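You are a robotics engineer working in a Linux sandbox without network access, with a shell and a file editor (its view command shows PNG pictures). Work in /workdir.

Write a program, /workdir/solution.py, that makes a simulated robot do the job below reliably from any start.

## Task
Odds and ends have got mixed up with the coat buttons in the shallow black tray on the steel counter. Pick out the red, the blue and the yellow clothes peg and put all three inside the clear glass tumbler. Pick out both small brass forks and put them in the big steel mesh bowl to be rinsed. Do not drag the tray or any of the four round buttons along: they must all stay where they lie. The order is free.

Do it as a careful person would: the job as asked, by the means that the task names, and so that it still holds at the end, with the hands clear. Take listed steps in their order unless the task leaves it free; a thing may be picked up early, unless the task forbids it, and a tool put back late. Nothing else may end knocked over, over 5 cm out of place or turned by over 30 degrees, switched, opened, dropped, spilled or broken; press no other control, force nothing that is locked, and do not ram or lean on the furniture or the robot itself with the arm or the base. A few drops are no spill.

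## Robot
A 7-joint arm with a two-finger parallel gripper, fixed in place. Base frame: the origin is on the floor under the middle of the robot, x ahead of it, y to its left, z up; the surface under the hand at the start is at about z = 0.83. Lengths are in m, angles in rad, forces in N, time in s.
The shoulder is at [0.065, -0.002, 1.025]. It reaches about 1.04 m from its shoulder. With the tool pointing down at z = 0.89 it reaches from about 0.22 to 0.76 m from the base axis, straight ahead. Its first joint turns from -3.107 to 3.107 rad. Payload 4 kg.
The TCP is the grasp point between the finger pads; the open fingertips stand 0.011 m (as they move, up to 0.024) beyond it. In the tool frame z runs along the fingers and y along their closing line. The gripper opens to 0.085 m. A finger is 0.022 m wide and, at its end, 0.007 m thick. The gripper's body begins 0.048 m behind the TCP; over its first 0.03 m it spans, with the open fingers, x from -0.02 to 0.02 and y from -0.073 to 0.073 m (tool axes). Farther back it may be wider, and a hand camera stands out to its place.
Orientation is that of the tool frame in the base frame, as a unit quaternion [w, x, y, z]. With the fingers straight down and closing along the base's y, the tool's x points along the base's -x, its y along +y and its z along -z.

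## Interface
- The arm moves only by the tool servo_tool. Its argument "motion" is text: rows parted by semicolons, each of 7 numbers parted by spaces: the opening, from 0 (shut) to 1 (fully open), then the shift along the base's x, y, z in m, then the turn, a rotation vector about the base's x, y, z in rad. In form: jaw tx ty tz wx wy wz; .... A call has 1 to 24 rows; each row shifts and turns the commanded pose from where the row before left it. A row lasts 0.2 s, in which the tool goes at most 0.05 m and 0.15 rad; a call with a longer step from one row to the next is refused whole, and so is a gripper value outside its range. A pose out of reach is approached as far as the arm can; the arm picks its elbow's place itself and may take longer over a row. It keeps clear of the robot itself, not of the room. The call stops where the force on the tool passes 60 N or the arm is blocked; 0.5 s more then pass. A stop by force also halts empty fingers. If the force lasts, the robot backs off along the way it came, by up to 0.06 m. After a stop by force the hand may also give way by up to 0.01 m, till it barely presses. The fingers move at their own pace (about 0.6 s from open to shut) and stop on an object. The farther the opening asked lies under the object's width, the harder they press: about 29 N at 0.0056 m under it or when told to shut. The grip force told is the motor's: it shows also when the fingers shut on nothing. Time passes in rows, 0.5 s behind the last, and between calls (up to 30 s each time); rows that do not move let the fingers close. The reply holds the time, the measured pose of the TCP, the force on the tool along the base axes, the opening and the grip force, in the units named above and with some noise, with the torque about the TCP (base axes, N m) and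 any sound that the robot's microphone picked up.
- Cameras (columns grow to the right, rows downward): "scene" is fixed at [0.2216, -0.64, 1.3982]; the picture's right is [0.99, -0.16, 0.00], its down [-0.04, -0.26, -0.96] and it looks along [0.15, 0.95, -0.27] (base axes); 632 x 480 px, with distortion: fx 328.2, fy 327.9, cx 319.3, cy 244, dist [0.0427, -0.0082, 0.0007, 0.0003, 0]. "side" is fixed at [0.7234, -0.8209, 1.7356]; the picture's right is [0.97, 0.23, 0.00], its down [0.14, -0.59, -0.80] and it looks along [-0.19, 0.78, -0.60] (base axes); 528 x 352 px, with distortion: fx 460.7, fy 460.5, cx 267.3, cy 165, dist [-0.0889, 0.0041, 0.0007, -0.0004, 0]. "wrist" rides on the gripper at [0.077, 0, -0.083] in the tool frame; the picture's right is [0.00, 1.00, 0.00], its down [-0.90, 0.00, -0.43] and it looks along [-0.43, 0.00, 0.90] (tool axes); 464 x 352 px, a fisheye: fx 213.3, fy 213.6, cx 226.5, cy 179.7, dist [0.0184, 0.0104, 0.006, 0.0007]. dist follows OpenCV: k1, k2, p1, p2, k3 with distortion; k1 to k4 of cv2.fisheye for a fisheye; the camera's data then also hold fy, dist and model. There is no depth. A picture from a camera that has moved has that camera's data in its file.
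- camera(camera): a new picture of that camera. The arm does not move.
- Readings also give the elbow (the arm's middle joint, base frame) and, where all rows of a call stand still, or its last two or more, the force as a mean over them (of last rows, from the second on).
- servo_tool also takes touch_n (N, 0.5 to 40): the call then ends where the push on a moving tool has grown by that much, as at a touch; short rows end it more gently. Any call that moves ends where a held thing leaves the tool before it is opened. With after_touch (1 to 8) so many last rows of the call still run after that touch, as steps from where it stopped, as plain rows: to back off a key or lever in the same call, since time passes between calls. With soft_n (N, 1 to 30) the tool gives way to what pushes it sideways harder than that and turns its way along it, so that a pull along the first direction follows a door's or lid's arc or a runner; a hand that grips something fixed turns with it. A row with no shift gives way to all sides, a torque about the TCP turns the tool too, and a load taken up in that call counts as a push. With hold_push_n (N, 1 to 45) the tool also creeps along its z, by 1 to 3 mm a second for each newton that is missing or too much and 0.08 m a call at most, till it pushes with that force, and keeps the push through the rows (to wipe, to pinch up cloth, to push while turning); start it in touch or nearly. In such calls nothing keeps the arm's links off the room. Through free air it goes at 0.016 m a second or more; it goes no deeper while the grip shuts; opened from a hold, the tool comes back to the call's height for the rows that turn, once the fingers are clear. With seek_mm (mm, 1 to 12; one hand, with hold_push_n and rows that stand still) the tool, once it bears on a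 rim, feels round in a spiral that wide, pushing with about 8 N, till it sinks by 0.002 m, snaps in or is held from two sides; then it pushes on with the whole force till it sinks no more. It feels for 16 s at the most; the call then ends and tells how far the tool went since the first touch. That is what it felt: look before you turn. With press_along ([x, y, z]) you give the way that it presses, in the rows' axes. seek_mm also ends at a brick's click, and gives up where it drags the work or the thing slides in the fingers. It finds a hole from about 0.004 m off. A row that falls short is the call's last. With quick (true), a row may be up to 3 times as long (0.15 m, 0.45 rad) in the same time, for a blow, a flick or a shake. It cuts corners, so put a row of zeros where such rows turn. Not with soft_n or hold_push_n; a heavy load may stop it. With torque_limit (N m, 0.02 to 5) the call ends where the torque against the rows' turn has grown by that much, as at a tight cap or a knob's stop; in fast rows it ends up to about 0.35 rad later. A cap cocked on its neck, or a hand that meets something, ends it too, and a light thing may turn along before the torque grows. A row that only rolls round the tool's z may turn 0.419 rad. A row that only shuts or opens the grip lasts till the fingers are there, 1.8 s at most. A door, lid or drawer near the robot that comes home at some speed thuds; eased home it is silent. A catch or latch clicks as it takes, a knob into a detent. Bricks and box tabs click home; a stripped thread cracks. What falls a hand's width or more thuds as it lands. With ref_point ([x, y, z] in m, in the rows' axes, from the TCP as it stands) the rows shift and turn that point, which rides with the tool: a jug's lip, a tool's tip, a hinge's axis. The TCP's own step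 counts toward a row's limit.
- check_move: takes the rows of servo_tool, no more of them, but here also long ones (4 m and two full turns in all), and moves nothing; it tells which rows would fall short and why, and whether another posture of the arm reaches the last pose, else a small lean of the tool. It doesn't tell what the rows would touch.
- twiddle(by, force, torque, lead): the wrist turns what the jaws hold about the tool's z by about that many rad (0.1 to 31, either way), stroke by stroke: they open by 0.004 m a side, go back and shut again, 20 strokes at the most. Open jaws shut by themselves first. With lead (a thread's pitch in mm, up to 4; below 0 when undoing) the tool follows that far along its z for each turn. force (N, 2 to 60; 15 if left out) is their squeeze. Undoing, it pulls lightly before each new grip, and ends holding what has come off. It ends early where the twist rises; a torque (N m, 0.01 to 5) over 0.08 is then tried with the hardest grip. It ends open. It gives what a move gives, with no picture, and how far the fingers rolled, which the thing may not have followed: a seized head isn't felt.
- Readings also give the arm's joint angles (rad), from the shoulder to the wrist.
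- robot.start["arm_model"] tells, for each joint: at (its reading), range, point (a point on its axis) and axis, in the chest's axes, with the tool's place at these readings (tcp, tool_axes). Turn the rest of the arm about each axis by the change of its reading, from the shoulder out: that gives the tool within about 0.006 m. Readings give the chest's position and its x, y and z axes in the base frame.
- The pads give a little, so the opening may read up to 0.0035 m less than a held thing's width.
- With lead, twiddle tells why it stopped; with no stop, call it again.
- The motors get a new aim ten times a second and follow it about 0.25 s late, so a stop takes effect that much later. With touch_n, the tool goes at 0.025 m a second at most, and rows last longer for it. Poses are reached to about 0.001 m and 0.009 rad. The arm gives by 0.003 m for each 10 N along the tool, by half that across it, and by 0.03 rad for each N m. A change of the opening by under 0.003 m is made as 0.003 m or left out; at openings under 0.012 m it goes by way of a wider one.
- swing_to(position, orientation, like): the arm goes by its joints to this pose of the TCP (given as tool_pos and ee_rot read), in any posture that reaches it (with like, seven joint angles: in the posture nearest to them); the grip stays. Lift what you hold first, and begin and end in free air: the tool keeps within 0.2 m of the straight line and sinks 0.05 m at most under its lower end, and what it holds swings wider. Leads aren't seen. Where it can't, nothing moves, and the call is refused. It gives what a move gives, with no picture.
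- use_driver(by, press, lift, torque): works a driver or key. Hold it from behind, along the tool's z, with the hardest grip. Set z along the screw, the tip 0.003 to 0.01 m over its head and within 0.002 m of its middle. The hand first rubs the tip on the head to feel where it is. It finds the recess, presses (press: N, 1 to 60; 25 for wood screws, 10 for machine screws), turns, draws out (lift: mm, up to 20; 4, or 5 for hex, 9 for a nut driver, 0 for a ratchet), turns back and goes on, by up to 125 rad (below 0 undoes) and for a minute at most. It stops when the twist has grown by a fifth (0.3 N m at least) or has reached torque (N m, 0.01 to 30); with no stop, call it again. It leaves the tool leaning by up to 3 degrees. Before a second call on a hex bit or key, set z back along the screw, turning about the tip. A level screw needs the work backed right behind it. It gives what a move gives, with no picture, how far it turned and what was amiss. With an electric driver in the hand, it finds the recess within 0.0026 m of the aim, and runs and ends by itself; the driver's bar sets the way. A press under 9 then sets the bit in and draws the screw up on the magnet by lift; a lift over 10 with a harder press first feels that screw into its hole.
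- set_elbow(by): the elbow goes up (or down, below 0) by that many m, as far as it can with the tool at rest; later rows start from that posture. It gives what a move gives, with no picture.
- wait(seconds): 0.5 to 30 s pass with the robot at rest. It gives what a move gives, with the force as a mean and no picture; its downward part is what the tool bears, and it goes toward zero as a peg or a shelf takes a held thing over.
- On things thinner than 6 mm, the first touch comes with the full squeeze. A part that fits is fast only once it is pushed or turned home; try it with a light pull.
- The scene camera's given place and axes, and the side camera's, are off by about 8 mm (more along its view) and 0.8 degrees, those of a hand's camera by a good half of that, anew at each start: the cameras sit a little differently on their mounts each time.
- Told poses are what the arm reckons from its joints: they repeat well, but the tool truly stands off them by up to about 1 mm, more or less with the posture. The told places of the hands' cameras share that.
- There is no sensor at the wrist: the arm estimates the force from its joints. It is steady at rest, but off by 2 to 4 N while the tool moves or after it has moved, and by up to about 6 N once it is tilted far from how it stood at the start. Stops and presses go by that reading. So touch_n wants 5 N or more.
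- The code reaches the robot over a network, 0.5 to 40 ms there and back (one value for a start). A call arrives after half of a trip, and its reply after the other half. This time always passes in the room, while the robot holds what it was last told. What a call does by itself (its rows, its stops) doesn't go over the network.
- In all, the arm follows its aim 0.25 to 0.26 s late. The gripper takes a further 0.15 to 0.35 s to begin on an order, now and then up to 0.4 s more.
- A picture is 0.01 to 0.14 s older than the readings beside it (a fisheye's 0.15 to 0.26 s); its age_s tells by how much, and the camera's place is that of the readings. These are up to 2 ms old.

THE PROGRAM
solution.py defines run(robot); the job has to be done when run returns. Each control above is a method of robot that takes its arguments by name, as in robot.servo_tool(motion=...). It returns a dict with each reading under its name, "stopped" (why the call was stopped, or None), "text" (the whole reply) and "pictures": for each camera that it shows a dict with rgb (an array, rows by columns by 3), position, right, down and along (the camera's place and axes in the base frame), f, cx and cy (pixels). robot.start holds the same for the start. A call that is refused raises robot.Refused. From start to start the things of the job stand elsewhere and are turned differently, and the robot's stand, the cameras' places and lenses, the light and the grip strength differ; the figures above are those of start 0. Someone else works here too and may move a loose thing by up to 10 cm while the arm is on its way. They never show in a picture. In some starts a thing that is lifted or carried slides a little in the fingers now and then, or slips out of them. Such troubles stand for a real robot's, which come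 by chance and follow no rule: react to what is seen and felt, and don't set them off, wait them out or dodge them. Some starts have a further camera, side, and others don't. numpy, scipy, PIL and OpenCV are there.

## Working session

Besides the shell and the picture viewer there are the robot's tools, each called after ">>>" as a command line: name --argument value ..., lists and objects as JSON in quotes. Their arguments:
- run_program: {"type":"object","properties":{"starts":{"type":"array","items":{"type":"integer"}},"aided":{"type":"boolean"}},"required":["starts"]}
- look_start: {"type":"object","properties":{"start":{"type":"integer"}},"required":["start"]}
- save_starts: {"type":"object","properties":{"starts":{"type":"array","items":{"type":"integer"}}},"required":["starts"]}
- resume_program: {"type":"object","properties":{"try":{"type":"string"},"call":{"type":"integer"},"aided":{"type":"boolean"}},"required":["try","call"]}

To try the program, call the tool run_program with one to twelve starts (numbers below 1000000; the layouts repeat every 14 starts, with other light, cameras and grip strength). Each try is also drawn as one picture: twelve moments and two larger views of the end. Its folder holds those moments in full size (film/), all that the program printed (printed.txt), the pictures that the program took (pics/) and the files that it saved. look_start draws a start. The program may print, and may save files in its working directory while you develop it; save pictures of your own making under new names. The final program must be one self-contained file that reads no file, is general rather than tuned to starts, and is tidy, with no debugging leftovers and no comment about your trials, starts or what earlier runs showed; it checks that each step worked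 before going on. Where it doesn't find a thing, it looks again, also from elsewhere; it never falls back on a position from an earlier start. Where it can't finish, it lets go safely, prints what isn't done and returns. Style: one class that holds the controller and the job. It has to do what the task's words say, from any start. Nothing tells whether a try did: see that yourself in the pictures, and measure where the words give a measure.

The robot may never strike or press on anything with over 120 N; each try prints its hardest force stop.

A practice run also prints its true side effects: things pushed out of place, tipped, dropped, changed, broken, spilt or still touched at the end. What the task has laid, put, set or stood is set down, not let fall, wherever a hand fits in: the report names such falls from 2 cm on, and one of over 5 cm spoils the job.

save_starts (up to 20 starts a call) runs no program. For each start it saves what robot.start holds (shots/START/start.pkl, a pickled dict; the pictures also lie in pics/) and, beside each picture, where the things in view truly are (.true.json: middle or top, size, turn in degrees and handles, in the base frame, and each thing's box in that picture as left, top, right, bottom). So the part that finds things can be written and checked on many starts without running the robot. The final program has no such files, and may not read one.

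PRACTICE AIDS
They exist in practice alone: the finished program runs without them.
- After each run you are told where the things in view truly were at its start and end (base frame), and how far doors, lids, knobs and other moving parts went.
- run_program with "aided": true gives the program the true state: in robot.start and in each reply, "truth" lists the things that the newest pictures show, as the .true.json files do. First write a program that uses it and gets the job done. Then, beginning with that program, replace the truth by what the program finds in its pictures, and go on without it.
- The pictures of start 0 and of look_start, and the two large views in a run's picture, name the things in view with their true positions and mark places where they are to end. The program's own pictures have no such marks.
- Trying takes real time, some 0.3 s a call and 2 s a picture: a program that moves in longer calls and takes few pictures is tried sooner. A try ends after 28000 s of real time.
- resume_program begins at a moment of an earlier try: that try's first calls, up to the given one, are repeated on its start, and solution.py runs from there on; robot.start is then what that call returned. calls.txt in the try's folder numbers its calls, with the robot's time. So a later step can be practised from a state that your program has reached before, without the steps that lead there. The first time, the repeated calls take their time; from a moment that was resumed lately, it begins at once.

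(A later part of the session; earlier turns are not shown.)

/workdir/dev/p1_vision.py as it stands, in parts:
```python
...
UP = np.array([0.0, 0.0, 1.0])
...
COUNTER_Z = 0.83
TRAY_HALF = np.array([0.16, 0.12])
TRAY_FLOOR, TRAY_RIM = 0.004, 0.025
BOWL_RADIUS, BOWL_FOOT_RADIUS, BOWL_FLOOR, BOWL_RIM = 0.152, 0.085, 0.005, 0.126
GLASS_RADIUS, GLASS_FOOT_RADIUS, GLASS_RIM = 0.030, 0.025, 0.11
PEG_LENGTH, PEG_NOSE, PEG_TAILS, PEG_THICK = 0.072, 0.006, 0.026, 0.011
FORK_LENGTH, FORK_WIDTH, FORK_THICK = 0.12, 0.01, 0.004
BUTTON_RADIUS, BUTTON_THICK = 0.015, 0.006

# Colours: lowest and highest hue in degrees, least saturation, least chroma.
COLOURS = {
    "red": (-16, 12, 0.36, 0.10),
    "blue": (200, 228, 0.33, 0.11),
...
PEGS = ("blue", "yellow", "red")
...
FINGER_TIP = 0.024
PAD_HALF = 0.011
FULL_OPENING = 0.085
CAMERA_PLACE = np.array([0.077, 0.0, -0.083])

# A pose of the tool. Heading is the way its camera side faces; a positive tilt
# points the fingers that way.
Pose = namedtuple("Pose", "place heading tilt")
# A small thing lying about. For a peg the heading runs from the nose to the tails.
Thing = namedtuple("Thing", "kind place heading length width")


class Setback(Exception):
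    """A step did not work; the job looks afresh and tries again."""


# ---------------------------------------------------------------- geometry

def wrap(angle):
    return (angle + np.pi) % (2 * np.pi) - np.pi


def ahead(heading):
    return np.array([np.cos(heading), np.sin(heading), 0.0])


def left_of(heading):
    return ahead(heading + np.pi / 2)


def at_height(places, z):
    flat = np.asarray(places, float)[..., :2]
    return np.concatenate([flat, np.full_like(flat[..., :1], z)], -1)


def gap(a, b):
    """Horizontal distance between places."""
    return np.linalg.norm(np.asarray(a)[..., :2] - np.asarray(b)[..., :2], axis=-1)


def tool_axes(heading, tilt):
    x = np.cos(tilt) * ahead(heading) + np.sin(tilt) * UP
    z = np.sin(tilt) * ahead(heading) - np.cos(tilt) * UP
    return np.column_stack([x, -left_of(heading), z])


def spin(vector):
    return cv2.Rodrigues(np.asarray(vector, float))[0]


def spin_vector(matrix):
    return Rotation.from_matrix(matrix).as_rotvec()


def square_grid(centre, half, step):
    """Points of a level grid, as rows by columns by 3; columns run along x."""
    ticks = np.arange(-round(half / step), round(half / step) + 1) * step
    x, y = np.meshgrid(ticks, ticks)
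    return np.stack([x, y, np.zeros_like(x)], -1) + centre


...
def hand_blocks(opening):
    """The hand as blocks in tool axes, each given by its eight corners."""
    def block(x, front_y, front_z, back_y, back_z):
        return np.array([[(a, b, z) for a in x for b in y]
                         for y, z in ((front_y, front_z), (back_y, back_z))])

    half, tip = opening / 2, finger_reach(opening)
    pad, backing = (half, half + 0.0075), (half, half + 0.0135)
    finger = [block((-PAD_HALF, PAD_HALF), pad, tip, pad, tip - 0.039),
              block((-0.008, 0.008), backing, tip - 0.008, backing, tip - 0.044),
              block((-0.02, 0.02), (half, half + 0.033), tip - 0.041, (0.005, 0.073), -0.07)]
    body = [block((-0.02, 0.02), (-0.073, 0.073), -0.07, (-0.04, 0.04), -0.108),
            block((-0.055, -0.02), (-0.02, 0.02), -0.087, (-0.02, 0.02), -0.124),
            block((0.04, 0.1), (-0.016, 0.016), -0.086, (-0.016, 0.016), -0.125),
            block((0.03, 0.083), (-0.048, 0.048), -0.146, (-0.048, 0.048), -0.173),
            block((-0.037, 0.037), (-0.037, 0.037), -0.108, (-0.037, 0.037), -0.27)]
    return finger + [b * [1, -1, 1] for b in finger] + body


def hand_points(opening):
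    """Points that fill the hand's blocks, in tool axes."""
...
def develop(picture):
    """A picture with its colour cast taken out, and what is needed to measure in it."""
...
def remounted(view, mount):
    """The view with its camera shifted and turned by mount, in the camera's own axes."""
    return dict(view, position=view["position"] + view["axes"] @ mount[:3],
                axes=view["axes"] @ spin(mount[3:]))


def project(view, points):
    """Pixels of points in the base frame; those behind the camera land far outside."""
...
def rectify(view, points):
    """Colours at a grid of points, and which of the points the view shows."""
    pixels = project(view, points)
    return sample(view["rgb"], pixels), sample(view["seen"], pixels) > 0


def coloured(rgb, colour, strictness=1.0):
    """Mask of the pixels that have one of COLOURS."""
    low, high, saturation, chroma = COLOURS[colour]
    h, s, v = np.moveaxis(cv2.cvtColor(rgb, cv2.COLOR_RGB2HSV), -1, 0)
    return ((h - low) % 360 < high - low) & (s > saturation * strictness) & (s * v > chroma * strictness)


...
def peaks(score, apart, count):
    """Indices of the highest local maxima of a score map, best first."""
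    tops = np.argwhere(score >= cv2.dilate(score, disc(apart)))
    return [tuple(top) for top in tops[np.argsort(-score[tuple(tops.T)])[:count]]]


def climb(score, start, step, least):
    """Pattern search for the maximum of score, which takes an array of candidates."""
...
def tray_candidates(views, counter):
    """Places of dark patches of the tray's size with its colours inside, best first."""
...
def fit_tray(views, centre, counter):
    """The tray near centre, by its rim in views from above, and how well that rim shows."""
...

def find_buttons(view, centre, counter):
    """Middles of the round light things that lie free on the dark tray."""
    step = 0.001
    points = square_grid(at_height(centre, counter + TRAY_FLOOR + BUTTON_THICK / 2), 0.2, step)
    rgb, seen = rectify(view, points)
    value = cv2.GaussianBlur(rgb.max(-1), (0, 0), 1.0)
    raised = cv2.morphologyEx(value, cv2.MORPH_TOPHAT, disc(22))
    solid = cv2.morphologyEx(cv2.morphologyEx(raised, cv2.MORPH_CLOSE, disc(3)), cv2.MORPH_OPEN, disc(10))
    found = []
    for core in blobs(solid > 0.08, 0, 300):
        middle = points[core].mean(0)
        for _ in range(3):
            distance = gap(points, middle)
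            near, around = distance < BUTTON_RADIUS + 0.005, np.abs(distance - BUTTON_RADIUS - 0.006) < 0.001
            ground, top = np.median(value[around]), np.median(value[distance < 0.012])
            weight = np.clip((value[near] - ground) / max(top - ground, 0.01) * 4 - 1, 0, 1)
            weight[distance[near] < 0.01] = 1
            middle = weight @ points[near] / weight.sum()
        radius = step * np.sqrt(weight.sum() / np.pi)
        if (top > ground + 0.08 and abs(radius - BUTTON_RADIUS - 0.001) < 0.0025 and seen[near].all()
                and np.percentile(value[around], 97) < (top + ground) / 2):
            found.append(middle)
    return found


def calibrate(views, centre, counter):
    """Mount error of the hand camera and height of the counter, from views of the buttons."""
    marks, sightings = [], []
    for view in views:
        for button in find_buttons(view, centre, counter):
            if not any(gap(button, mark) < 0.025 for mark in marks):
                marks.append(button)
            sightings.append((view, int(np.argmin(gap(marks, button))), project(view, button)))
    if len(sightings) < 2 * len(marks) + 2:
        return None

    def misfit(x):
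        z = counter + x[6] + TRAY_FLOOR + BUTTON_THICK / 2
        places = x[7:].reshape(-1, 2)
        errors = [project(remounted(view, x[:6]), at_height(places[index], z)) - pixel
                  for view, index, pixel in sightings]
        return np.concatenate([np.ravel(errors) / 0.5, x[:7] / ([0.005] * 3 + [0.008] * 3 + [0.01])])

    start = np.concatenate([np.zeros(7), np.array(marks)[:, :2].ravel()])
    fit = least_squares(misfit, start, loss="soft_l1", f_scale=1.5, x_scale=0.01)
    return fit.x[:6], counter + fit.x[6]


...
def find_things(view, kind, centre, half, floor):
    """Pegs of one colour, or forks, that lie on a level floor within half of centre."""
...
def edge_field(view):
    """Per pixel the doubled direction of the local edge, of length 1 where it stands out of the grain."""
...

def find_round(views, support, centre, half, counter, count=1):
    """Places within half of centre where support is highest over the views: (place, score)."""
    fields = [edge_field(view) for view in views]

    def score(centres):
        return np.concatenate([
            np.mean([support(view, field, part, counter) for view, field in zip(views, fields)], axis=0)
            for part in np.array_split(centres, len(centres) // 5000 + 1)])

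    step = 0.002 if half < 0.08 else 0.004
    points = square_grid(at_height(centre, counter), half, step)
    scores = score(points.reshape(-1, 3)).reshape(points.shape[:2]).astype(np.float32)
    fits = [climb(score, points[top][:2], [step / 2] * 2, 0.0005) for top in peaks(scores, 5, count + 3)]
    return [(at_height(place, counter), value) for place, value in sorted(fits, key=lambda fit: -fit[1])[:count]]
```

```bash
cd /workdir/dev && cat > p2_control.py <<'EOF'


# ---------------------------------------------------------------- the arm

def chain_of(start):
    model = start["arm_model"]
    chest, frame = np.array(start["chest position"]), np.array(start["chest axes"])
    axes = np.array(model["axis"]) @ frame
    return Chain(np.array(model["at"]), np.array(model["range"]), np.array(model["point"]) @ frame + chest,
                 axes / np.linalg.norm(axes, axis=1, keepdims=True),
                 np.array(model["tcp"]) @ frame + chest, (np.array(model["tool_axes"]) @ frame).T)


def forward(chain, joints):
    """Place and axes of the tool at these joint angles, and the Jacobian there."""
    turn, shift, pivots, axes = np.eye(3), np.zeros(3), [], []
    for point, axis, angle in zip(chain.points, chain.axes, joints - chain.zero):
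        pivots.append(turn @ point + shift)
        axes.append(turn @ axis)
        turn = turn @ spin(axis * angle)
        shift = pivots[-1] - turn @ point
    place = turn @ chain.tcp + shift
    return place, turn @ chain.tool, np.vstack([np.cross(axes, place - pivots).T, np.transpose(axes)])


def inverse(chain, joints, pose, moving=1.0):
    """The nearest joint angles for pose, or None if it lies at the edge of the arm's reach."""
    aim = tool_axes(pose.heading, pose.tilt)
    for _ in range(25):
        place, axes, jacobian = forward(chain, joints)
        error = np.concatenate([pose.place - place, spin_vector(aim @ axes.T)])
        if np.linalg.norm(error) < 0.002:
            slack = np.minimum(joints - chain.limits[:, 0], chain.limits[:, 1] - joints)
            return joints if slack.min() > 0.1 and min(abs(joints[3]), abs(joints[5])) > 0.25 else None
        jacobian = jacobian * moving
        step = jacobian.T @ np.linalg.solve(jacobian @ jacobian.T + 1e-4 * np.eye(6), error)
        joints = joints + step * min(1, 0.4 / np.abs(step).max())
    return None


def plain_posture(chain, pose):
    """Joint angles for pose with the elbow upright over the line to the tool, or None."""
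    way = azimuth(pose.place)
    guess = np.array([way, 0.6, 0.0, 1.3, 0.0, 1.2, wrap(pose.heading - way)])
    return inverse(chain, guess, pose, moving=np.arange(7) != 2)


def line(start, end, stride=0.03):
    """The poses of a straight move, one for each row."""
    turn = abs(end.heading - start.heading) + abs(end.tilt - start.tilt)
    count = int(max(np.linalg.norm(end.place - start.place) / stride, turn / 0.13)) + 1
    return [Pose(*(a + (b - a) * share for a, b in zip(start, end))) for share in np.arange(1, count + 1) / count]


def raised(pose, by):
    return pose._replace(place=pose.place + by * UP)


def camera_at(place, heading, tilt):
    return Pose(place - tool_axes(heading, tilt) @ CAMERA_PLACE, heading, tilt)


def pinch_at(place, heading, tilt):
    """The pose in which the lowest edge of the shut fingertips is at place."""
    return Pose(place - tool_axes(heading, tilt) @ [-PAD_HALF * np.sign(tilt), 0, FINGER_TIP], heading, tilt)


def ends_of(thing):
    """Two points at the ends of a thing; for a peg the nose comes first."""
    return thing.place + np.outer([-0.5, 0.5], ahead(thing.heading)) * thing.length


# ---------------------------------------------------------------- the controller and the job

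class Sorter:
    """Moves the arm among the things it has seen, and does the job with it."""

    def __init__(self, robot):
        self.robot = robot
        self.reading = robot.start
        self.chain = chain_of(robot.start)
        self.opening = FULL_OPENING
        self.mount = np.zeros(6)
        self.counter = COUNTER_Z
        self.tray = self.bowl = self.glass = None
        self.lying = []
        self.held = None
        self.in_glass = set()
        self.in_bowl = []

    # ---- sensing

    def frame(self):
        """Measured place and axes of the tool."""
        quaternion = np.roll(self.reading["ee_rot"], -1)
        return np.array(self.reading["tool_pos"]), Rotation.from_quat(quaternion).as_matrix()

    def pose(self):
        place, axes = self.frame()
        return Pose(place, np.arctan2(axes[0, 1], -axes[1, 1]), np.arctan2(axes[2, 0], -axes[2, 2]))

    def look(self):
        """A view from the hand camera, with the fingers marked as unseen."""
        view = remounted(develop(self.robot.camera(camera="wrist")["pictures"]["wrist"]), self.mount)
        place, axes = self.frame()
        for block in hand_blocks(self.reading["gripper_width"])[:7]:
            corners = project(view, block.reshape(-1, 3) @ axes.T + place)
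            cv2.fillConvexPoly(view["seen"], cv2.convexHull(corners.astype(np.int32)), 0)
        return view

    # ---- what is in the way

    def relief(self, points, skip=None):
        """The height at each of the points that the hand has to stay above."""
        along, across = in_frame(self.tray, points)
        beyond = outside(self.tray, points)
        height = np.full(len(points), CLUTTER)
        if self.glass is not None and self.bowl is not None:
            for place, reach in ((self.tray.place, 0.2), (self.glass, 0.09), (self.bowl, 0.17)):
                depth, side = in_frame(self.tray, place)
                height[(np.abs(across - side) < reach) & (along < depth + reach)] = 0
        height[beyond < 0.006] = TRAY_RIM + 0.003
        height[beyond < -0.012] = TRAY_FLOOR
        height[along > TRAY_HALF[0] + 0.025] = SHELVES
        if self.bowl is not None:
            radius = gap(points, self.bowl)
            wall = np.interp(radius, [BOWL_FOOT_RADIUS - 0.01, 0.135, 0.14], [BOWL_FLOOR, 0.08, BOWL_RIM + 0.004])
            height = np.where(radius < BOWL_RADIUS + 0.008, wall, height)
        if self.glass is not None:
            height[gap(points, self.glass) < GLASS_RADIUS + 0.008] = GLASS_RIM + 0.003
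        height += self.counter
        for thing in self.lying + self.in_bowl:
            if thing is not skip:
                under = outside(thing, points) < 0.002
                height[under] = np.maximum(height[under], thing.place[2] + THICKNESS[thing.kind] / 2 + 0.001)
        return height

    def clearance(self, pose, points, skip=None):
        """How far points in tool axes stay above everything at this pose."""
        points = points @ tool_axes(pose.heading, pose.tilt).T + pose.place
        return (points[:, 2] - self.relief(points, skip)).min()

    # ---- moving

    def servo(self, poses, **guards):
        """Runs through the poses, one a row, and comes to rest; gives the reason of a stop."""
        place, axes = self.frame()
        rows = []
        for pose in poses + poses[-1:]:
            aim = tool_axes(pose.heading, pose.tilt)
            rows.append([self.opening / FULL_OPENING, *(pose.place - place), *spin_vector(aim @ axes.T)])
            place, axes = pose.place, aim
        for first in range(0, len(rows), 24):
            motion = ";".join(" ".join(f"{value:.5f}" for value in row) for row in rows[first:first + 24])
            self.reading = self.robot.servo_tool(motion=motion, **guards)
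            if self.reading["stopped"]:
                return self.reading["stopped"]
        return None

    def move(self, poses):
        stopped = self.servo(poses)
        if stopped:
            raise Setback(f"the move stopped: {stopped}")

    def rise(self, by):
        self.move(line(self.pose(), raised(self.pose(), by), 0.015))

    def grip(self, opening):
        self.opening = opening
        self.reading = self.robot.servo_tool(motion=f"{opening / FULL_OPENING:.5f} 0 0 0 0 0 0")

    def route(self, goal, hover):
        """Poses up, across and down to hover above goal, if the arm can go on from there to goal."""
        start = self.pose()
        points = hand_points(self.opening)
        if self.held is not None:
            points = np.concatenate([points, np.linspace(*self.held, 8)])
        short = wrap(goal.heading - start.heading)
        for turn in (short, short - np.copysign(2 * np.pi, short)):
            end = raised(goal, hover)._replace(heading=start.heading + turn)
            lacks = [(pose.place[2], HEADROOM - self.clearance(pose, points)) for pose in line(start, end, 0.015)]
            cruise = max([z + lack for z, lack in lacks if lack > 0], default=0)
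            if cruise > self.counter + HIGHEST:
                continue
            corners = [start] + [raised(pose, max(cruise - pose.place[2], 0)) for pose in (start, end)] + [end]
            poses = []
            for a, b in zip(corners, corners[1:]):
                poses += line(a, b) + [b] if a is corners[1] or a.place[2] != b.place[2] else []
            joints = np.array(self.reading["joint angles"])
            for pose in poses + line(end, raised(end, -hover)):
                joints = inverse(self.chain, joints, pose)
                if joints is None:
                    break
            else:
                return poses
        return None

    def approach(self, goals, hover=0.0, skip=None):
        """Goes to hover above the first of the goals that is clear and within reach, and gives it."""
        points = hand_points(self.opening)
        goals = [goal for goal in goals if self.clearance(goal, points, skip) >= 0]
        for afresh in (False, True):
            if afresh and goals:
                self.unwind()
            for goal in goals:
                poses = self.route(goal, hover)
                if poses:
                    self.move(poses)
                    return goal
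        raise Setback("no clear way within reach")

    def swing_over(self, place):
        """Brings the hand high over place with the arm in its plain posture."""
        pose = camera_at(at_height(place, self.counter + 0.44) - 0.05 * ahead(azimuth(place)),
                         azimuth(place), CAMERA_PITCH)
        joints = plain_posture(self.chain, pose)
        if joints is None:
            raise Setback("the place is out of reach")
        if self.pose().place[2] < pose.place[2] - 0.02:
            self.rise(pose.place[2] - self.pose().place[2])
        quaternion = np.roll(Rotation.from_matrix(tool_axes(pose.heading, pose.tilt)).as_quat(), 1)
        self.reading = self.robot.swing_to(position=pose.place.tolist(), orientation=quaternion.tolist(),
                                           like=joints.tolist())
        self.move([self.pose()])

    def unwind(self):
        self.swing_over(self.tray.place)

    def lower(self, goal, past=0.0):
        """Goes down to goal, or up to so far past it, until it touches; gives the height left."""
        start = self.pose()
        goal = goal._replace(heading=start.heading + wrap(goal.heading - start.heading))
        near = raised(goal, min(0.006, start.place[2] - goal.place[2]))
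        creep = line(near, raised(goal, -past), 0.0012) if past else [goal]
        stopped = self.servo(line(start, near, 0.02) + creep, touch_n=TOUCH)
        return self.pose().place[2] - goal.place[2], stopped

    def look_from(self, place, height, turn=0.0, tilt=CAMERA_PITCH):
        """A view with the camera at a height over place; turn counts from the tray's heading."""
        self.approach([camera_at(at_height(place, self.counter + height + more), self.tray.heading + turn + aside, lean)
                       for more in (0, 0.04, 0.08) for lean in (tilt, tilt + 0.25)
                       for aside in (0, -0.4, 0.4, -0.8, 0.8)])
        return self.look()

    # ---- finding things

    def near_tray(self, along, across):
        return self.tray.place + along * ahead(self.tray.heading) + across * left_of(self.tray.heading)

    def find_tray(self):
        fixed = [develop(picture) for name, picture in self.robot.start["pictures"].items() if name != "wrist"]
        around = [0.55 * ahead(way) for way in (0, -0.7, 0.7, -1.4, 1.4)]
        for place in tray_candidates(fixed, self.counter)[:1] + around:
            self.swing_over(place)
            view = self.look()
            for centre in [place] + tray_candidates([view], self.counter):
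                tray, quality = fit_tray([view], centre, self.counter)
                if quality > 0.25:
                    self.tray = tray
                    return view
        raise Setback("the tray was not found")

    def survey(self):
        """Finds the tray, calibrates the hand camera over it, and finds the bowl and the tumbler."""
        views = [self.find_tray()]
        views += [self.look_from(self.near_tray(along, across), height, turn, tilt)
                  for along, across, height, turn, tilt in TRAY_VIEWS]
        self.mount, self.counter = calibrate(views[1:], self.tray, self.counter)
        views = [remounted(view, self.mount) for view in views]
        self.tray = fit_tray(views[1:], self.tray.place, self.counter)[0]
        views += [self.look_from(self.near_tray(-0.06, across), 0.35) for across in (0.22, -0.2)]
        self.find_bowl(views)
        self.find_glass(views)

    def find_bowl(self, views):
        places = square_grid(self.tray.place, 0.5, 0.004)
        for place, score in find_round(views[-2:], bowl_support, places, self.counter, 3):
            self.bowl = place
            return

    def find_glass(self, views):
        places = square_grid(self.tray.place, 0.44, 0.004)
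        along, across = in_frame(self.tray, places)
        free = (outside(self.tray, places) > 0.015) & (gap(places, self.bowl) > BOWL_RADIUS) & (np.abs(along) < 0.17)
        for place, _ in find_round(views, glass_support, places, self.counter, 4, free):
            if self.inspect_glass(place):
                return
        raise Setback("the tumbler was not found")

    def inspect_glass(self, place):
        """Looks down into the tumbler near place, and notes where it is and what it holds."""
        for _ in range(4):
            view = self.look_from(place, 0.28, 0.6 * wrap(azimuth(place) - self.tray.heading))
            found, score = find_round([view], glass_support, square_grid(place, 0.12, 0.003), self.counter)[0]
            if score < 0.3:
                return False
            if gap(found, place) < 0.012:
                self.glass = found
                self.in_glass = pegs_within(view, found)
                return True
            place = found
        return False

    def inspect_tray(self):
        self.opening = FULL_OPENING
        view = self.look_from(self.near_tray(-0.03, 0), 0.32)
        floor = self.counter + TRAY_FLOOR
        things = [thing for kind in ("brass",) + PEGS for thing in find_things(view, kind, self.tray.place, 0.2, floor)]
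        self.lying = [thing for thing in things + find_buttons(view, self.tray, self.counter)
                      if outside(self.tray, thing.place) < 0]

    def inspect_bowl(self):
        self.opening = FULL_OPENING
        view = self.look_from(self.bowl, 0.3)
        self.bowl = find_round([view], bowl_support, square_grid(self.bowl, 0.12, 0.004), self.counter)[0][0]
        self.in_bowl = find_things(view, "brass", self.bowl, 0.12, self.counter + BOWL_FLOOR)

    # ---- picking and placing

    def upright_grasps(self, thing):
        floor = thing.place[2] - THICKNESS[thing.kind] / 2
        shifts = (0, -0.01, 0.01, -0.02, 0.02) if thing.kind == "brass" else (-0.015, -0.025)
        headings = sorted((thing.heading, thing.heading + np.pi), key=lambda way: abs(wrap(way - azimuth(thing.place))))
        return [pinch_at(at_height(thing.place + shift * ahead(thing.heading), floor + 0.001), heading, 0.0)
                for shift in shifts for heading in headings]

    def nose_grasps(self, peg):
        bite = at_height(peg.place + (BITE - PEG_LENGTH / 2) * ahead(peg.heading), peg.place[2] - PEG_THICK / 2 + 0.001)
        return [pinch_at(bite, peg.heading, tilt) for tilt in NOSE_TILTS]

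    def pick(self, thing, grasps):
        """Takes the thing by one of the poses that grasps gives for it, and lifts it."""
        self.opening = PINCH_OPENING
        for _ in range(5):
            goal = self.approach(grasps(thing), HOVER, thing)
            floor = thing.place[2] - THICKNESS[thing.kind] / 2
            seen = find_things(self.look(), thing.kind, thing.place, 0.1, floor)
            if not seen:
                raise Setback("it is not where it was")
            fresh = min(seen, key=lambda other: gap(other.place, thing.place))
            self.lying = [fresh if other is thing else other for other in self.lying]
            still, thing = gap(fresh.place, thing.place) < 0.005, fresh
            if still:
                break
        goal = min(grasps(thing), key=lambda pose: gap(pose.place, goal.place) + abs(wrap(pose.heading - goal.heading))
                   + abs(pose.tilt - goal.tilt))
        left, touched = self.lower(goal, 0.006)
        if left > 0.004:
            raise Setback("the fingers met something above the floor")
        self.rise(0.002)
        self.grip(0.0)
        if not 0.003 < self.reading["gripper_width"] < 0.024:
            raise Setback("the fingers shut on nothing")
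        place, axes = self.frame()
        self.held = (ends_of(thing) - place) @ axes
        self.lying = [other for other in self.lying if other is not thing]
        self.rise(HOVER)
        self.look()
        return thing

    def set_down(self, goal):
        left, touched = self.lower(goal, 0.008)
        self.rise(0.002)
        self.grip(PINCH_OPENING)
        self.held = None
        self.rise(HOVER)

    def bowl_fork(self, fork):
        self.pick(fork, self.upright_grasps)
        way = self.pose().heading
        goals = [pinch_at(at_height(self.bowl, self.counter + BOWL_FLOOR + 0.001) + side * left_of(way + turn)
                          - 0.01 * ahead(way + turn), way + turn, 0.0)
                 for turn in (0, 0.5, -0.5, 1, -1, 1.5, -1.5) for side in (0.025, -0.025, 0.04, -0.04, 0)]
        goal = self.approach(goals, BOWL_RIM + 0.02)
        self.look()
        self.set_down(goal)
        self.inspect_bowl()

    def turn_peg(self, peg):
        """Lays a peg down again where the tilted hand can get at its nose."""
        peg = self.pick(peg, self.upright_grasps)
        start, hand = self.pose(), hand_points(PINCH_OPENING)
        options = []
        for turn in (0, 0.4, -0.4, -0.8, 0.8):
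            for along in np.arange(-0.08, 0.1, 0.02):
                for across in np.arange(-0.06, 0.07, 0.02):
                    laid = peg._replace(place=at_height(self.near_tray(along, across), self.counter + TRAY_FLOOR + PEG_THICK / 2),
                                        heading=self.tray.heading + turn)
                    body = np.linspace(*ends_of(laid), 8)
                    room = min([outside(other, body).min() for other in self.lying] + [-outside(self.tray, body).max() - 0.01])
                    if room > 0.03 and self.clearance(self.nose_grasps(laid)[0], hand) >= 0:
                        heading = start.heading + laid.heading - peg.heading
                        place = laid.place - tool_axes(heading, 0) @ self.held.mean(0)
                        options.append((abs(turn) * 0.02 - room, Pose(place, heading, 0.0)))
        goal = self.approach([pose for _, pose in sorted(options, key=lambda option: option[0])], HOVER)
        self.set_down(goal)

    def drop_poses(self, depth):
        """Poses that hold the peg upright over the tumbler, its foot so deep under the rim."""
        nose, tails = self.held
        tilt = np.arctan2(*(tails - nose)[[2, 0]]) - UPRIGHT
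        poses = []
        for turn in np.radians([135, -135, 120, -120, 150, -150, 105, -105, 90, -90, 165, -165, 70, -70, 45, -45]):
            heading = azimuth(self.glass) + turn
            axes = tool_axes(heading, tilt)
            place = at_height(self.glass - axes @ (nose + 3 * tails) / 4, self.counter + GLASS_RIM - depth - (axes @ tails)[2])
            poses.append(Pose(place, heading, tilt))
        return poses

    def glass_peg(self, peg):
        hand = hand_points(PINCH_OPENING)
        if all(self.clearance(pose, hand, peg) < 0 for pose in self.nose_grasps(peg)):
            return self.turn_peg(peg)
        self.pick(peg, self.nose_grasps)
        depth = 0.03 if self.in_glass else 0.045
        for _ in range(5):
            goal = self.approach(self.drop_poses(depth), depth + HEADROOM + 0.005)
            found, score = find_round([self.look()], glass_support, square_grid(self.glass, 0.12, 0.003), self.counter)[0]
            still, self.glass = gap(found, self.glass) < 0.006, found
            if still:
                break
        self.lower(goal)
        self.look()
        self.grip(0.024)
        self.held = None
        self.move([self.pose()])
        self.look()
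        self.rise(0.06)
        self.look()
        self.opening = FULL_OPENING
        self.inspect_glass(self.glass)

    # ---- the job

    def work(self):
        self.survey()
        for _ in range(10):
            self.inspect_tray()
            wanted = [thing for thing in self.lying if thing.kind != "button"]
            if not wanted:
                break
            try:
                if wanted[0].kind == "brass":
                    self.bowl_fork(wanted[0])
                else:
                    self.glass_peg(wanted[0])
            except Setback as setback:
                print(setback)
                self.look()
                self.grip(PINCH_OPENING)
                self.held = None
                self.rise(HOVER)
        print("in the tumbler:", sorted(self.in_glass), "forks in the bowl:", len(self.in_bowl))


def run(robot):
    Sorter(robot).work()
EOF
python3 - <<'EOF'
s=open('p1_vision.py').read()
s=s.replace('''BUTTON_RADIUS, BUTTON_THICK = 0.015, 0.006
''','''BUTTON_RADIUS, BUTTON_THICK = 0.015, 0.006
THICKNESS = {"red": PEG_THICK, "blue": PEG_THICK, "yellow": PEG_THICK, "brass": FORK_THICK, "button": BUTTON_THICK}
# Heights allowed for the unmeasured things around the work, and behind the tray.
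CLUTTER, SHELVES = 0.16, 0.7
''')
s=s.replace('''CAMERA_PLACE = np.array([0.077, 0.0, -0.083])
''','''CAMERA_PLACE = np.array([0.077, 0.0, -0.083])
CAMERA_PITCH = np.radians(25)

# How the hand works.
HEADROOM, HOVER, HIGHEST = 0.02, 0.05, 0.42
PINCH_OPENING = 0.028
TOUCH = 7.0
BITE = 0.014
NOSE_TILTS = np.radians([50, 42, 34])
UPRIGHT = np.radians(84)
# Views for the calibration: along and across the tray, height, turn, tilt.
TRAY_VIEWS = [(-0.04, 0.0, 0.33, 0.0, 0.44), (0.02, -0.05, 0.26, -1.2, 0.1),
              (-0.09, -0.02, 0.25, 0.35, 0.78), (0.0, 0.06, 0.29, 1.05, 0.17)]
''')
s=s.replace('''Thing = namedtuple("Thing", "kind place heading length width")
''','''Thing = namedtuple("Thing", "kind place heading length width")
# The arm's joints and its tool as they stand at the angles zero.
Chain = namedtuple("Chain", "zero limits points axes tcp tool")
''')
s=s.replace('''def tool_axes(heading, tilt):''','''def azimuth(place):
    return np.arctan2(place[1], place[0])


def in_frame(thing, points):
    """Coordinates of points along a thing and across it, from its middle."""
    return (points - thing.place) @ ahead(thing.heading), (points - thing.place) @ left_of(thing.heading)


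def outside(thing, points):
    """How far points lie outside a thing's outline; negative within it."""
    along, across = in_frame(thing, points)
    if thing.kind == "button":
        return np.hypot(along, across) - BUTTON_RADIUS
    return np.maximum(np.abs(along) - thing.length / 2, np.abs(across) - thing.width / 2)


def tool_axes(heading, tilt):''')
s=s.replace("block((-0.037, 0.037), (-0.037, 0.037), -0.108, (-0.037, 0.037), -0.27)]","block((-0.037, 0.037), (-0.037, 0.037), -0.108, (-0.046, 0.046), -0.33)]")
s=s.replace('''def find_buttons(view, centre, counter):
    """Middles of the round light things that lie free on the dark tray."""
    step = 0.001
    points = square_grid(at_height(centre, counter + TRAY_FLOOR + BUTTON_THICK / 2), 0.2, step)''','''def find_buttons(view, tray, counter):
    """The round light things that lie free on the dark tray."""
    step = 0.001
    points = square_grid(at_height(tray.place, counter + TRAY_FLOOR + BUTTON_SEEN), 0.2, step)''')
s=s.replace('''                and np.percentile(value[around], 97) < (top + ground) / 2):
            found.append(middle)''','''                and np.percentile(value[around], 97) < (top + ground) / 2 and outside(tray, middle) < -0.01):
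            found.append(Thing("button", middle - (BUTTON_SEEN - BUTTON_THICK / 2) * UP, 0.0, 2 * radius, 2 * radius))''')
s=s.replace('''BUTTON_RADIUS, BUTTON_THICK = 0.015, 0.006
''','''BUTTON_RADIUS, BUTTON_THICK, BUTTON_SEEN = 0.015, 0.006, 0.005
''')
s=s.replace('''def calibrate(views, centre, counter):''','''def calibrate(views, tray, counter):''')
s=s.replace('''        for button in find_buttons(view, centre, counter):
''','''        for button in find_buttons(view, tray, counter):
            button = at_height(button.place, counter + TRAY_FLOOR + BUTTON_SEEN)
''')
s=s.replace("z = counter + x[6] + TRAY_FLOOR + BUTTON_THICK / 2","z = counter + x[6] + TRAY_FLOOR + BUTTON_SEEN")
a=s.index('def find_round')
s=s[:a]+'''def find_round(views, support, places, counter, count=1, allowed=True):
    """The best of a grid of places by their support in the views, refined: (place, score)."""
    fields = [edge_field(view) for view in views]

    def score(centres):
        return np.concatenate([
            np.mean([support(view, field, part, counter) for view, field in zip(views, fields)], axis=0)
            for part in np.array_split(centres, len(centres) // 5000 + 1)])

    scores = np.full(places.shape[:2], -1, np.float32)
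    allowed = np.broadcast_to(allowed, scores.shape)
    scores[allowed] = score(places[allowed])
    fits = [climb(score, places[top][:2], [0.002] * 2, 0.0005) for top in peaks(scores, 6, count + 3)]
    return [(at_height(place, counter), value) for place, value in sorted(fits, key=lambda fit: -fit[1])[:count]]


def pegs_within(view, glass):
    """Colours of the pegs that a view from above shows inside the tumbler."""
    points = square_grid(glass + 0.05 * UP, 0.03, 0.001)
    rgb, seen = rectify(view, points)
    within = seen & (gap(points, glass) < 0.024)
    return {colour for colour in PEGS if (coloured(rgb, colour, 0.8) & within).sum() > 40}
'''
open('p1_vision.py','w').write(s)
EOF
cat > trailer.py <<'EOF'


# ======== development trailer
import functools as _ft, pickle as _pk, traceback as _tb, time as _time
_log = None; _depth = [0]; _views = []; _truth = {}; _S = [None]
def _short(v):
    if isinstance(v, Pose): return 'P(%s %.0f %.0f)' % (_short(v.place), np.degrees(v.heading), np.degrees(v.tilt))
    if isinstance(v, Thing): return '%s(%s %.0f L%.0f W%.0f)' % (v.kind, _short(v.place), np.degrees(v.heading), v.length * 1e3, v.width * 1e3)
    if isinstance(v, np.ndarray): return '[' + ' '.join('%.4f' % a for a in v.ravel()) + ']' if v.size < 9 else 'arr'
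    if isinstance(v, dict): return 'view%s' % v.get('n', '')
    if isinstance(v, (list, tuple)): return '(' + ', '.join(_short(a) for a in v[:6]) + (' ..%d' % len(v) if len(v) > 6 else '') + ')'
    if isinstance(v, (float, np.floating)): return '%.4f' % v
    if callable(v): return getattr(v, '__name__', 'f')
    if isinstance(v, Sorter): return ''
    return str(v)
def _w(t): _log.write('  ' * _depth[0] + t + '\n'); _log.flush()
def _wrap(f, head=False):
    @_ft.wraps(f)
    def g(*a, **k):
        if head: _w('> %s %s' % (f.__name__, ' '.join(_short(x) for x in a))); _depth[0] += 1
        try: r = f(*a, **k)
        except Exception as e:
            if head: _depth[0] -= 1
            _w('! %s: %r' % (f.__name__, e)); raise
        if head: _depth[0] -= 1
        if not head: _w('%s %s -> %s' % (f.__name__, ' '.join(_short(x) for x in a if isinstance(x, (str, dict)) or callable(x)), _short(r)))
        elif r is not None: _w('< %s' % _short(r))
        return r
    return g
class _Robot:
    def __init__(s, r): s._r = r; s.start = r.start; s.Refused = r.Refused; s.n = 0
    def __getattr__(s, name):
        def call(**k):
            s.n += 1
            r = getattr(s._r, name)(**k)
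            if name != 'camera':
                extra = [l for l in r['text'].split('\n') if l.split(':')[0] not in ('t', 'tool_pos', 'ee_rot', 'wrist_force', 'wrist_torque', 'gripper_width', 'grip_force', 'joint angles', 'elbow', 'chest position', 'chest axes', "joints allow a turn about the tool's z of")]
                _w('#%d %s%s t%.1f %s F%s w%.4f g%.0f q%s %s' % (s.n, name[:5], k.get('motion', '').count(';') + 1, r['t'], r['tool_pos'], np.round(r['wrist_force'], 1).tolist(), r['gripper_width'], r['grip_force'], np.round(r['joint angles'], 1).tolist(), ' '.join(extra)[:160]))
            else:
                s.truth = r.get('truth', [])
                for t in s.truth:
                    if any(x in t['name'] for x in ('peg', 'fork', 'tumbler', 'bowl', 'button')):
                        key = t['name'], tuple(t['centre']), t.get('tilt')
                        if key not in _truth:
                            _truth[key] = 1; _w('   T %s %s yaw %s tilt %s' % (t['name'], t['centre'], t.get('yaw'), t.get('tilt')))
            return r
        return call
_look = Sorter.look
def look(self):
    v = _look(self); v['n'] = self.robot.n
    _views.append(dict(n=self.robot.n, view=dict(v, rgb=(np.clip(v['rgb'], 0, 1) * 255).astype(np.uint8)), frame=self.frame(), width=self.reading['gripper_width'], held=self.held, truth=self.robot.truth, glass=self.glass, bowl=self.bowl, tray=tuple(self.tray or ()), counter=self.counter, stack=[f.name for f in _tb.extract_stack() if f.name != 'g'][-5:-1]))
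    _w('#%d look' % self.robot.n)
    return v
Sorter.look = look
for _n, _f in list(vars(Sorter).items()):
    if callable(_f) and _n not in ('__init__', 'frame', 'pose', 'look', 'relief', 'clearance', 'servo', 'move', 'rise', 'grip', 'route', 'near_tray', 'upright_grasps', 'nose_grasps', 'drop_poses', 'look_from', 'work') and not _n.endswith(('_poses', '_grasps')):
        setattr(Sorter, _n, _wrap(_f, True))
for _n in ('tray_candidates', 'fit_tray', 'calibrate', 'find_things', 'find_round', 'pegs_within', 'held_peg', 'pegs_in_glass', 'peg_heights'):
    if _n in globals(): globals()[_n] = _wrap(globals()[_n])
_run = run
def run(robot):
    global _log
    _log = open('debug.txt', 'w'); t0 = _time.process_time()
    try: _run(_Robot(robot))
    except Exception: _w(_tb.format_exc()); print(_tb.format_exc()[-400:])
    _w('cpu %.0f' % (_time.process_time() - t0))
    _pk.dump(_views, open('views.pkl', 'wb'))
EOF
cat > build.sh <<'EOF'
#!/bin/bash
cd /workdir/dev
cat p1_vision.py p2_control.py > main.py
if [ "$1" = clean ]; then cp main.py ../solution.py; else cat main.py trailer.py > ../solution.py; fi
python3 -c "import sys; sys.path.insert(0,'/workdir'); import solution" && rm -rf /workdir/__pycache__
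EOF
chmod +x build.sh; ./build.sh; df -h /workdir | tail -1; python3 -m pyflakes main.py 2>&1 | head
```

```text
/dev/vda        252G  1.9G   80G   3% /
python3.13: No module named pyflakes
```

>>> run_program --starts '[14]' --aided true

```text
start 14: the program ran to its end; ended at 226 s after 140 calls; force stops 0; side effects: none; picture: runs/008_start14/film.png
truly, at the start (base frame, m): red clothes peg middle [0.494, 0.077, 0.839], turned -45.0 degrees; glass tumbler middle [0.749, -0.06, 0.885], turned -44.0 degrees; blue clothes peg middle [0.567, 0.013, 0.839], turned 45.0 degrees; yellow clothes peg middle [0.613, 0.193, 0.839], turned 45.0 degrees; brass fruit fork middle [0.672, 0.141, 0.836], turned -15.0 degrees; mesh rinsing bowl middle [0.364, 0.293, 0.893], turned -45.0 degrees; brass fruit fork middle [0.583, 0.11, 0.836], turned -45.0 degrees; grey coat button middle [0.506, 0.025, 0.837], turned -45.0 degrees; white coat button middle [0.523, 0.12, 0.837], turned -45.0 degrees; brown coat button middle [0.643, 0.099, 0.837], turned -45.0 degrees; green coat button middle [0.668, 0.194, 0.837], turned -45.0 degrees; red clothes peg one arm middle [0.502, 0.086, 0.839], turned to -0.0 degrees (shut 0.0, open 24.0); small brown pot lid middle [0.53, 0.474, 1.072], turned -45.0 degrees; chilli flakes jar middle [0.668, 0.414, 1.182], turned -65.0 degrees; small brown pot middle [0.53, 0.474, 1.006], turned -45.0 degrees; roasted sesame jar middle [0.714, 0.368, 1.182], turned -57.0 degrees
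truly, at the end (base frame, m): red clothes peg middle [0.493, 0.079, 0.839], turned -45.0 degrees; glass tumbler middle [0.749, -0.06, 0.885], turned -44.0 degrees; blue clothes peg middle [0.558, 0.034, 0.839], turned 15.0 degrees; yellow clothes peg middle [0.612, 0.194, 0.839], turned 45.0 degrees; brass fruit fork middle [0.347, 0.27, 0.837], turned -15.0 degrees; mesh rinsing bowl middle [0.364, 0.293, 0.893], turned -45.0 degrees; brass fruit fork middle [0.374, 0.317, 0.837], turned -45.0 degrees; grey coat button middle [0.504, 0.027, 0.837], turned -45.0 degrees; white coat button middle [0.523, 0.122, 0.837], turned -45.0 degrees; brown coat button middle [0.643, 0.1, 0.837], turned -45.0 degrees; green coat button middle [0.668, 0.195, 0.837], turned -45.0 degrees; blue clothes peg one arm middle [0.553, 0.045, 0.839], turned to -0.0 degrees (shut 0.0, open 24.0); red clothes peg one arm middle [0.501, 0.088, 0.839], turned to -0.0 degrees (shut 0.0, open 24.0); baking tray middle [0.583, 0.111, 0.842], turned 45.0 degrees; yellow clothes peg one arm middle [0.603, 0.202, 0.839], turned to -0.0 degrees (shut 0.0, open 24.0); blue lidded jar cap middle [0.739, 0.279, 0.965], turned -45.0 degrees
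truly, parts that move: red clothes peg one arm turns from 0 (shut) to 24 (open) degrees: -0 at the start, -0 to -0 on the way, -0 at the end; blue clothes peg one arm turns from 0 (shut) to 24 (open) degrees: -0 at the start, -0 to -0 on the way, -0 at the end; yellow clothes peg one arm turns from 0 (shut) to 24 (open) degrees: -0 at the start, -0 to -0 on the way, -0 at the end
no clear way within reach
no clear way within reach
no clear way within reach
no clear way within reach
no clear way within reach
no clear way within reach
no clear way within reach
no clear way within reach
in the tumbler: [] forks in the bowl: 2
```

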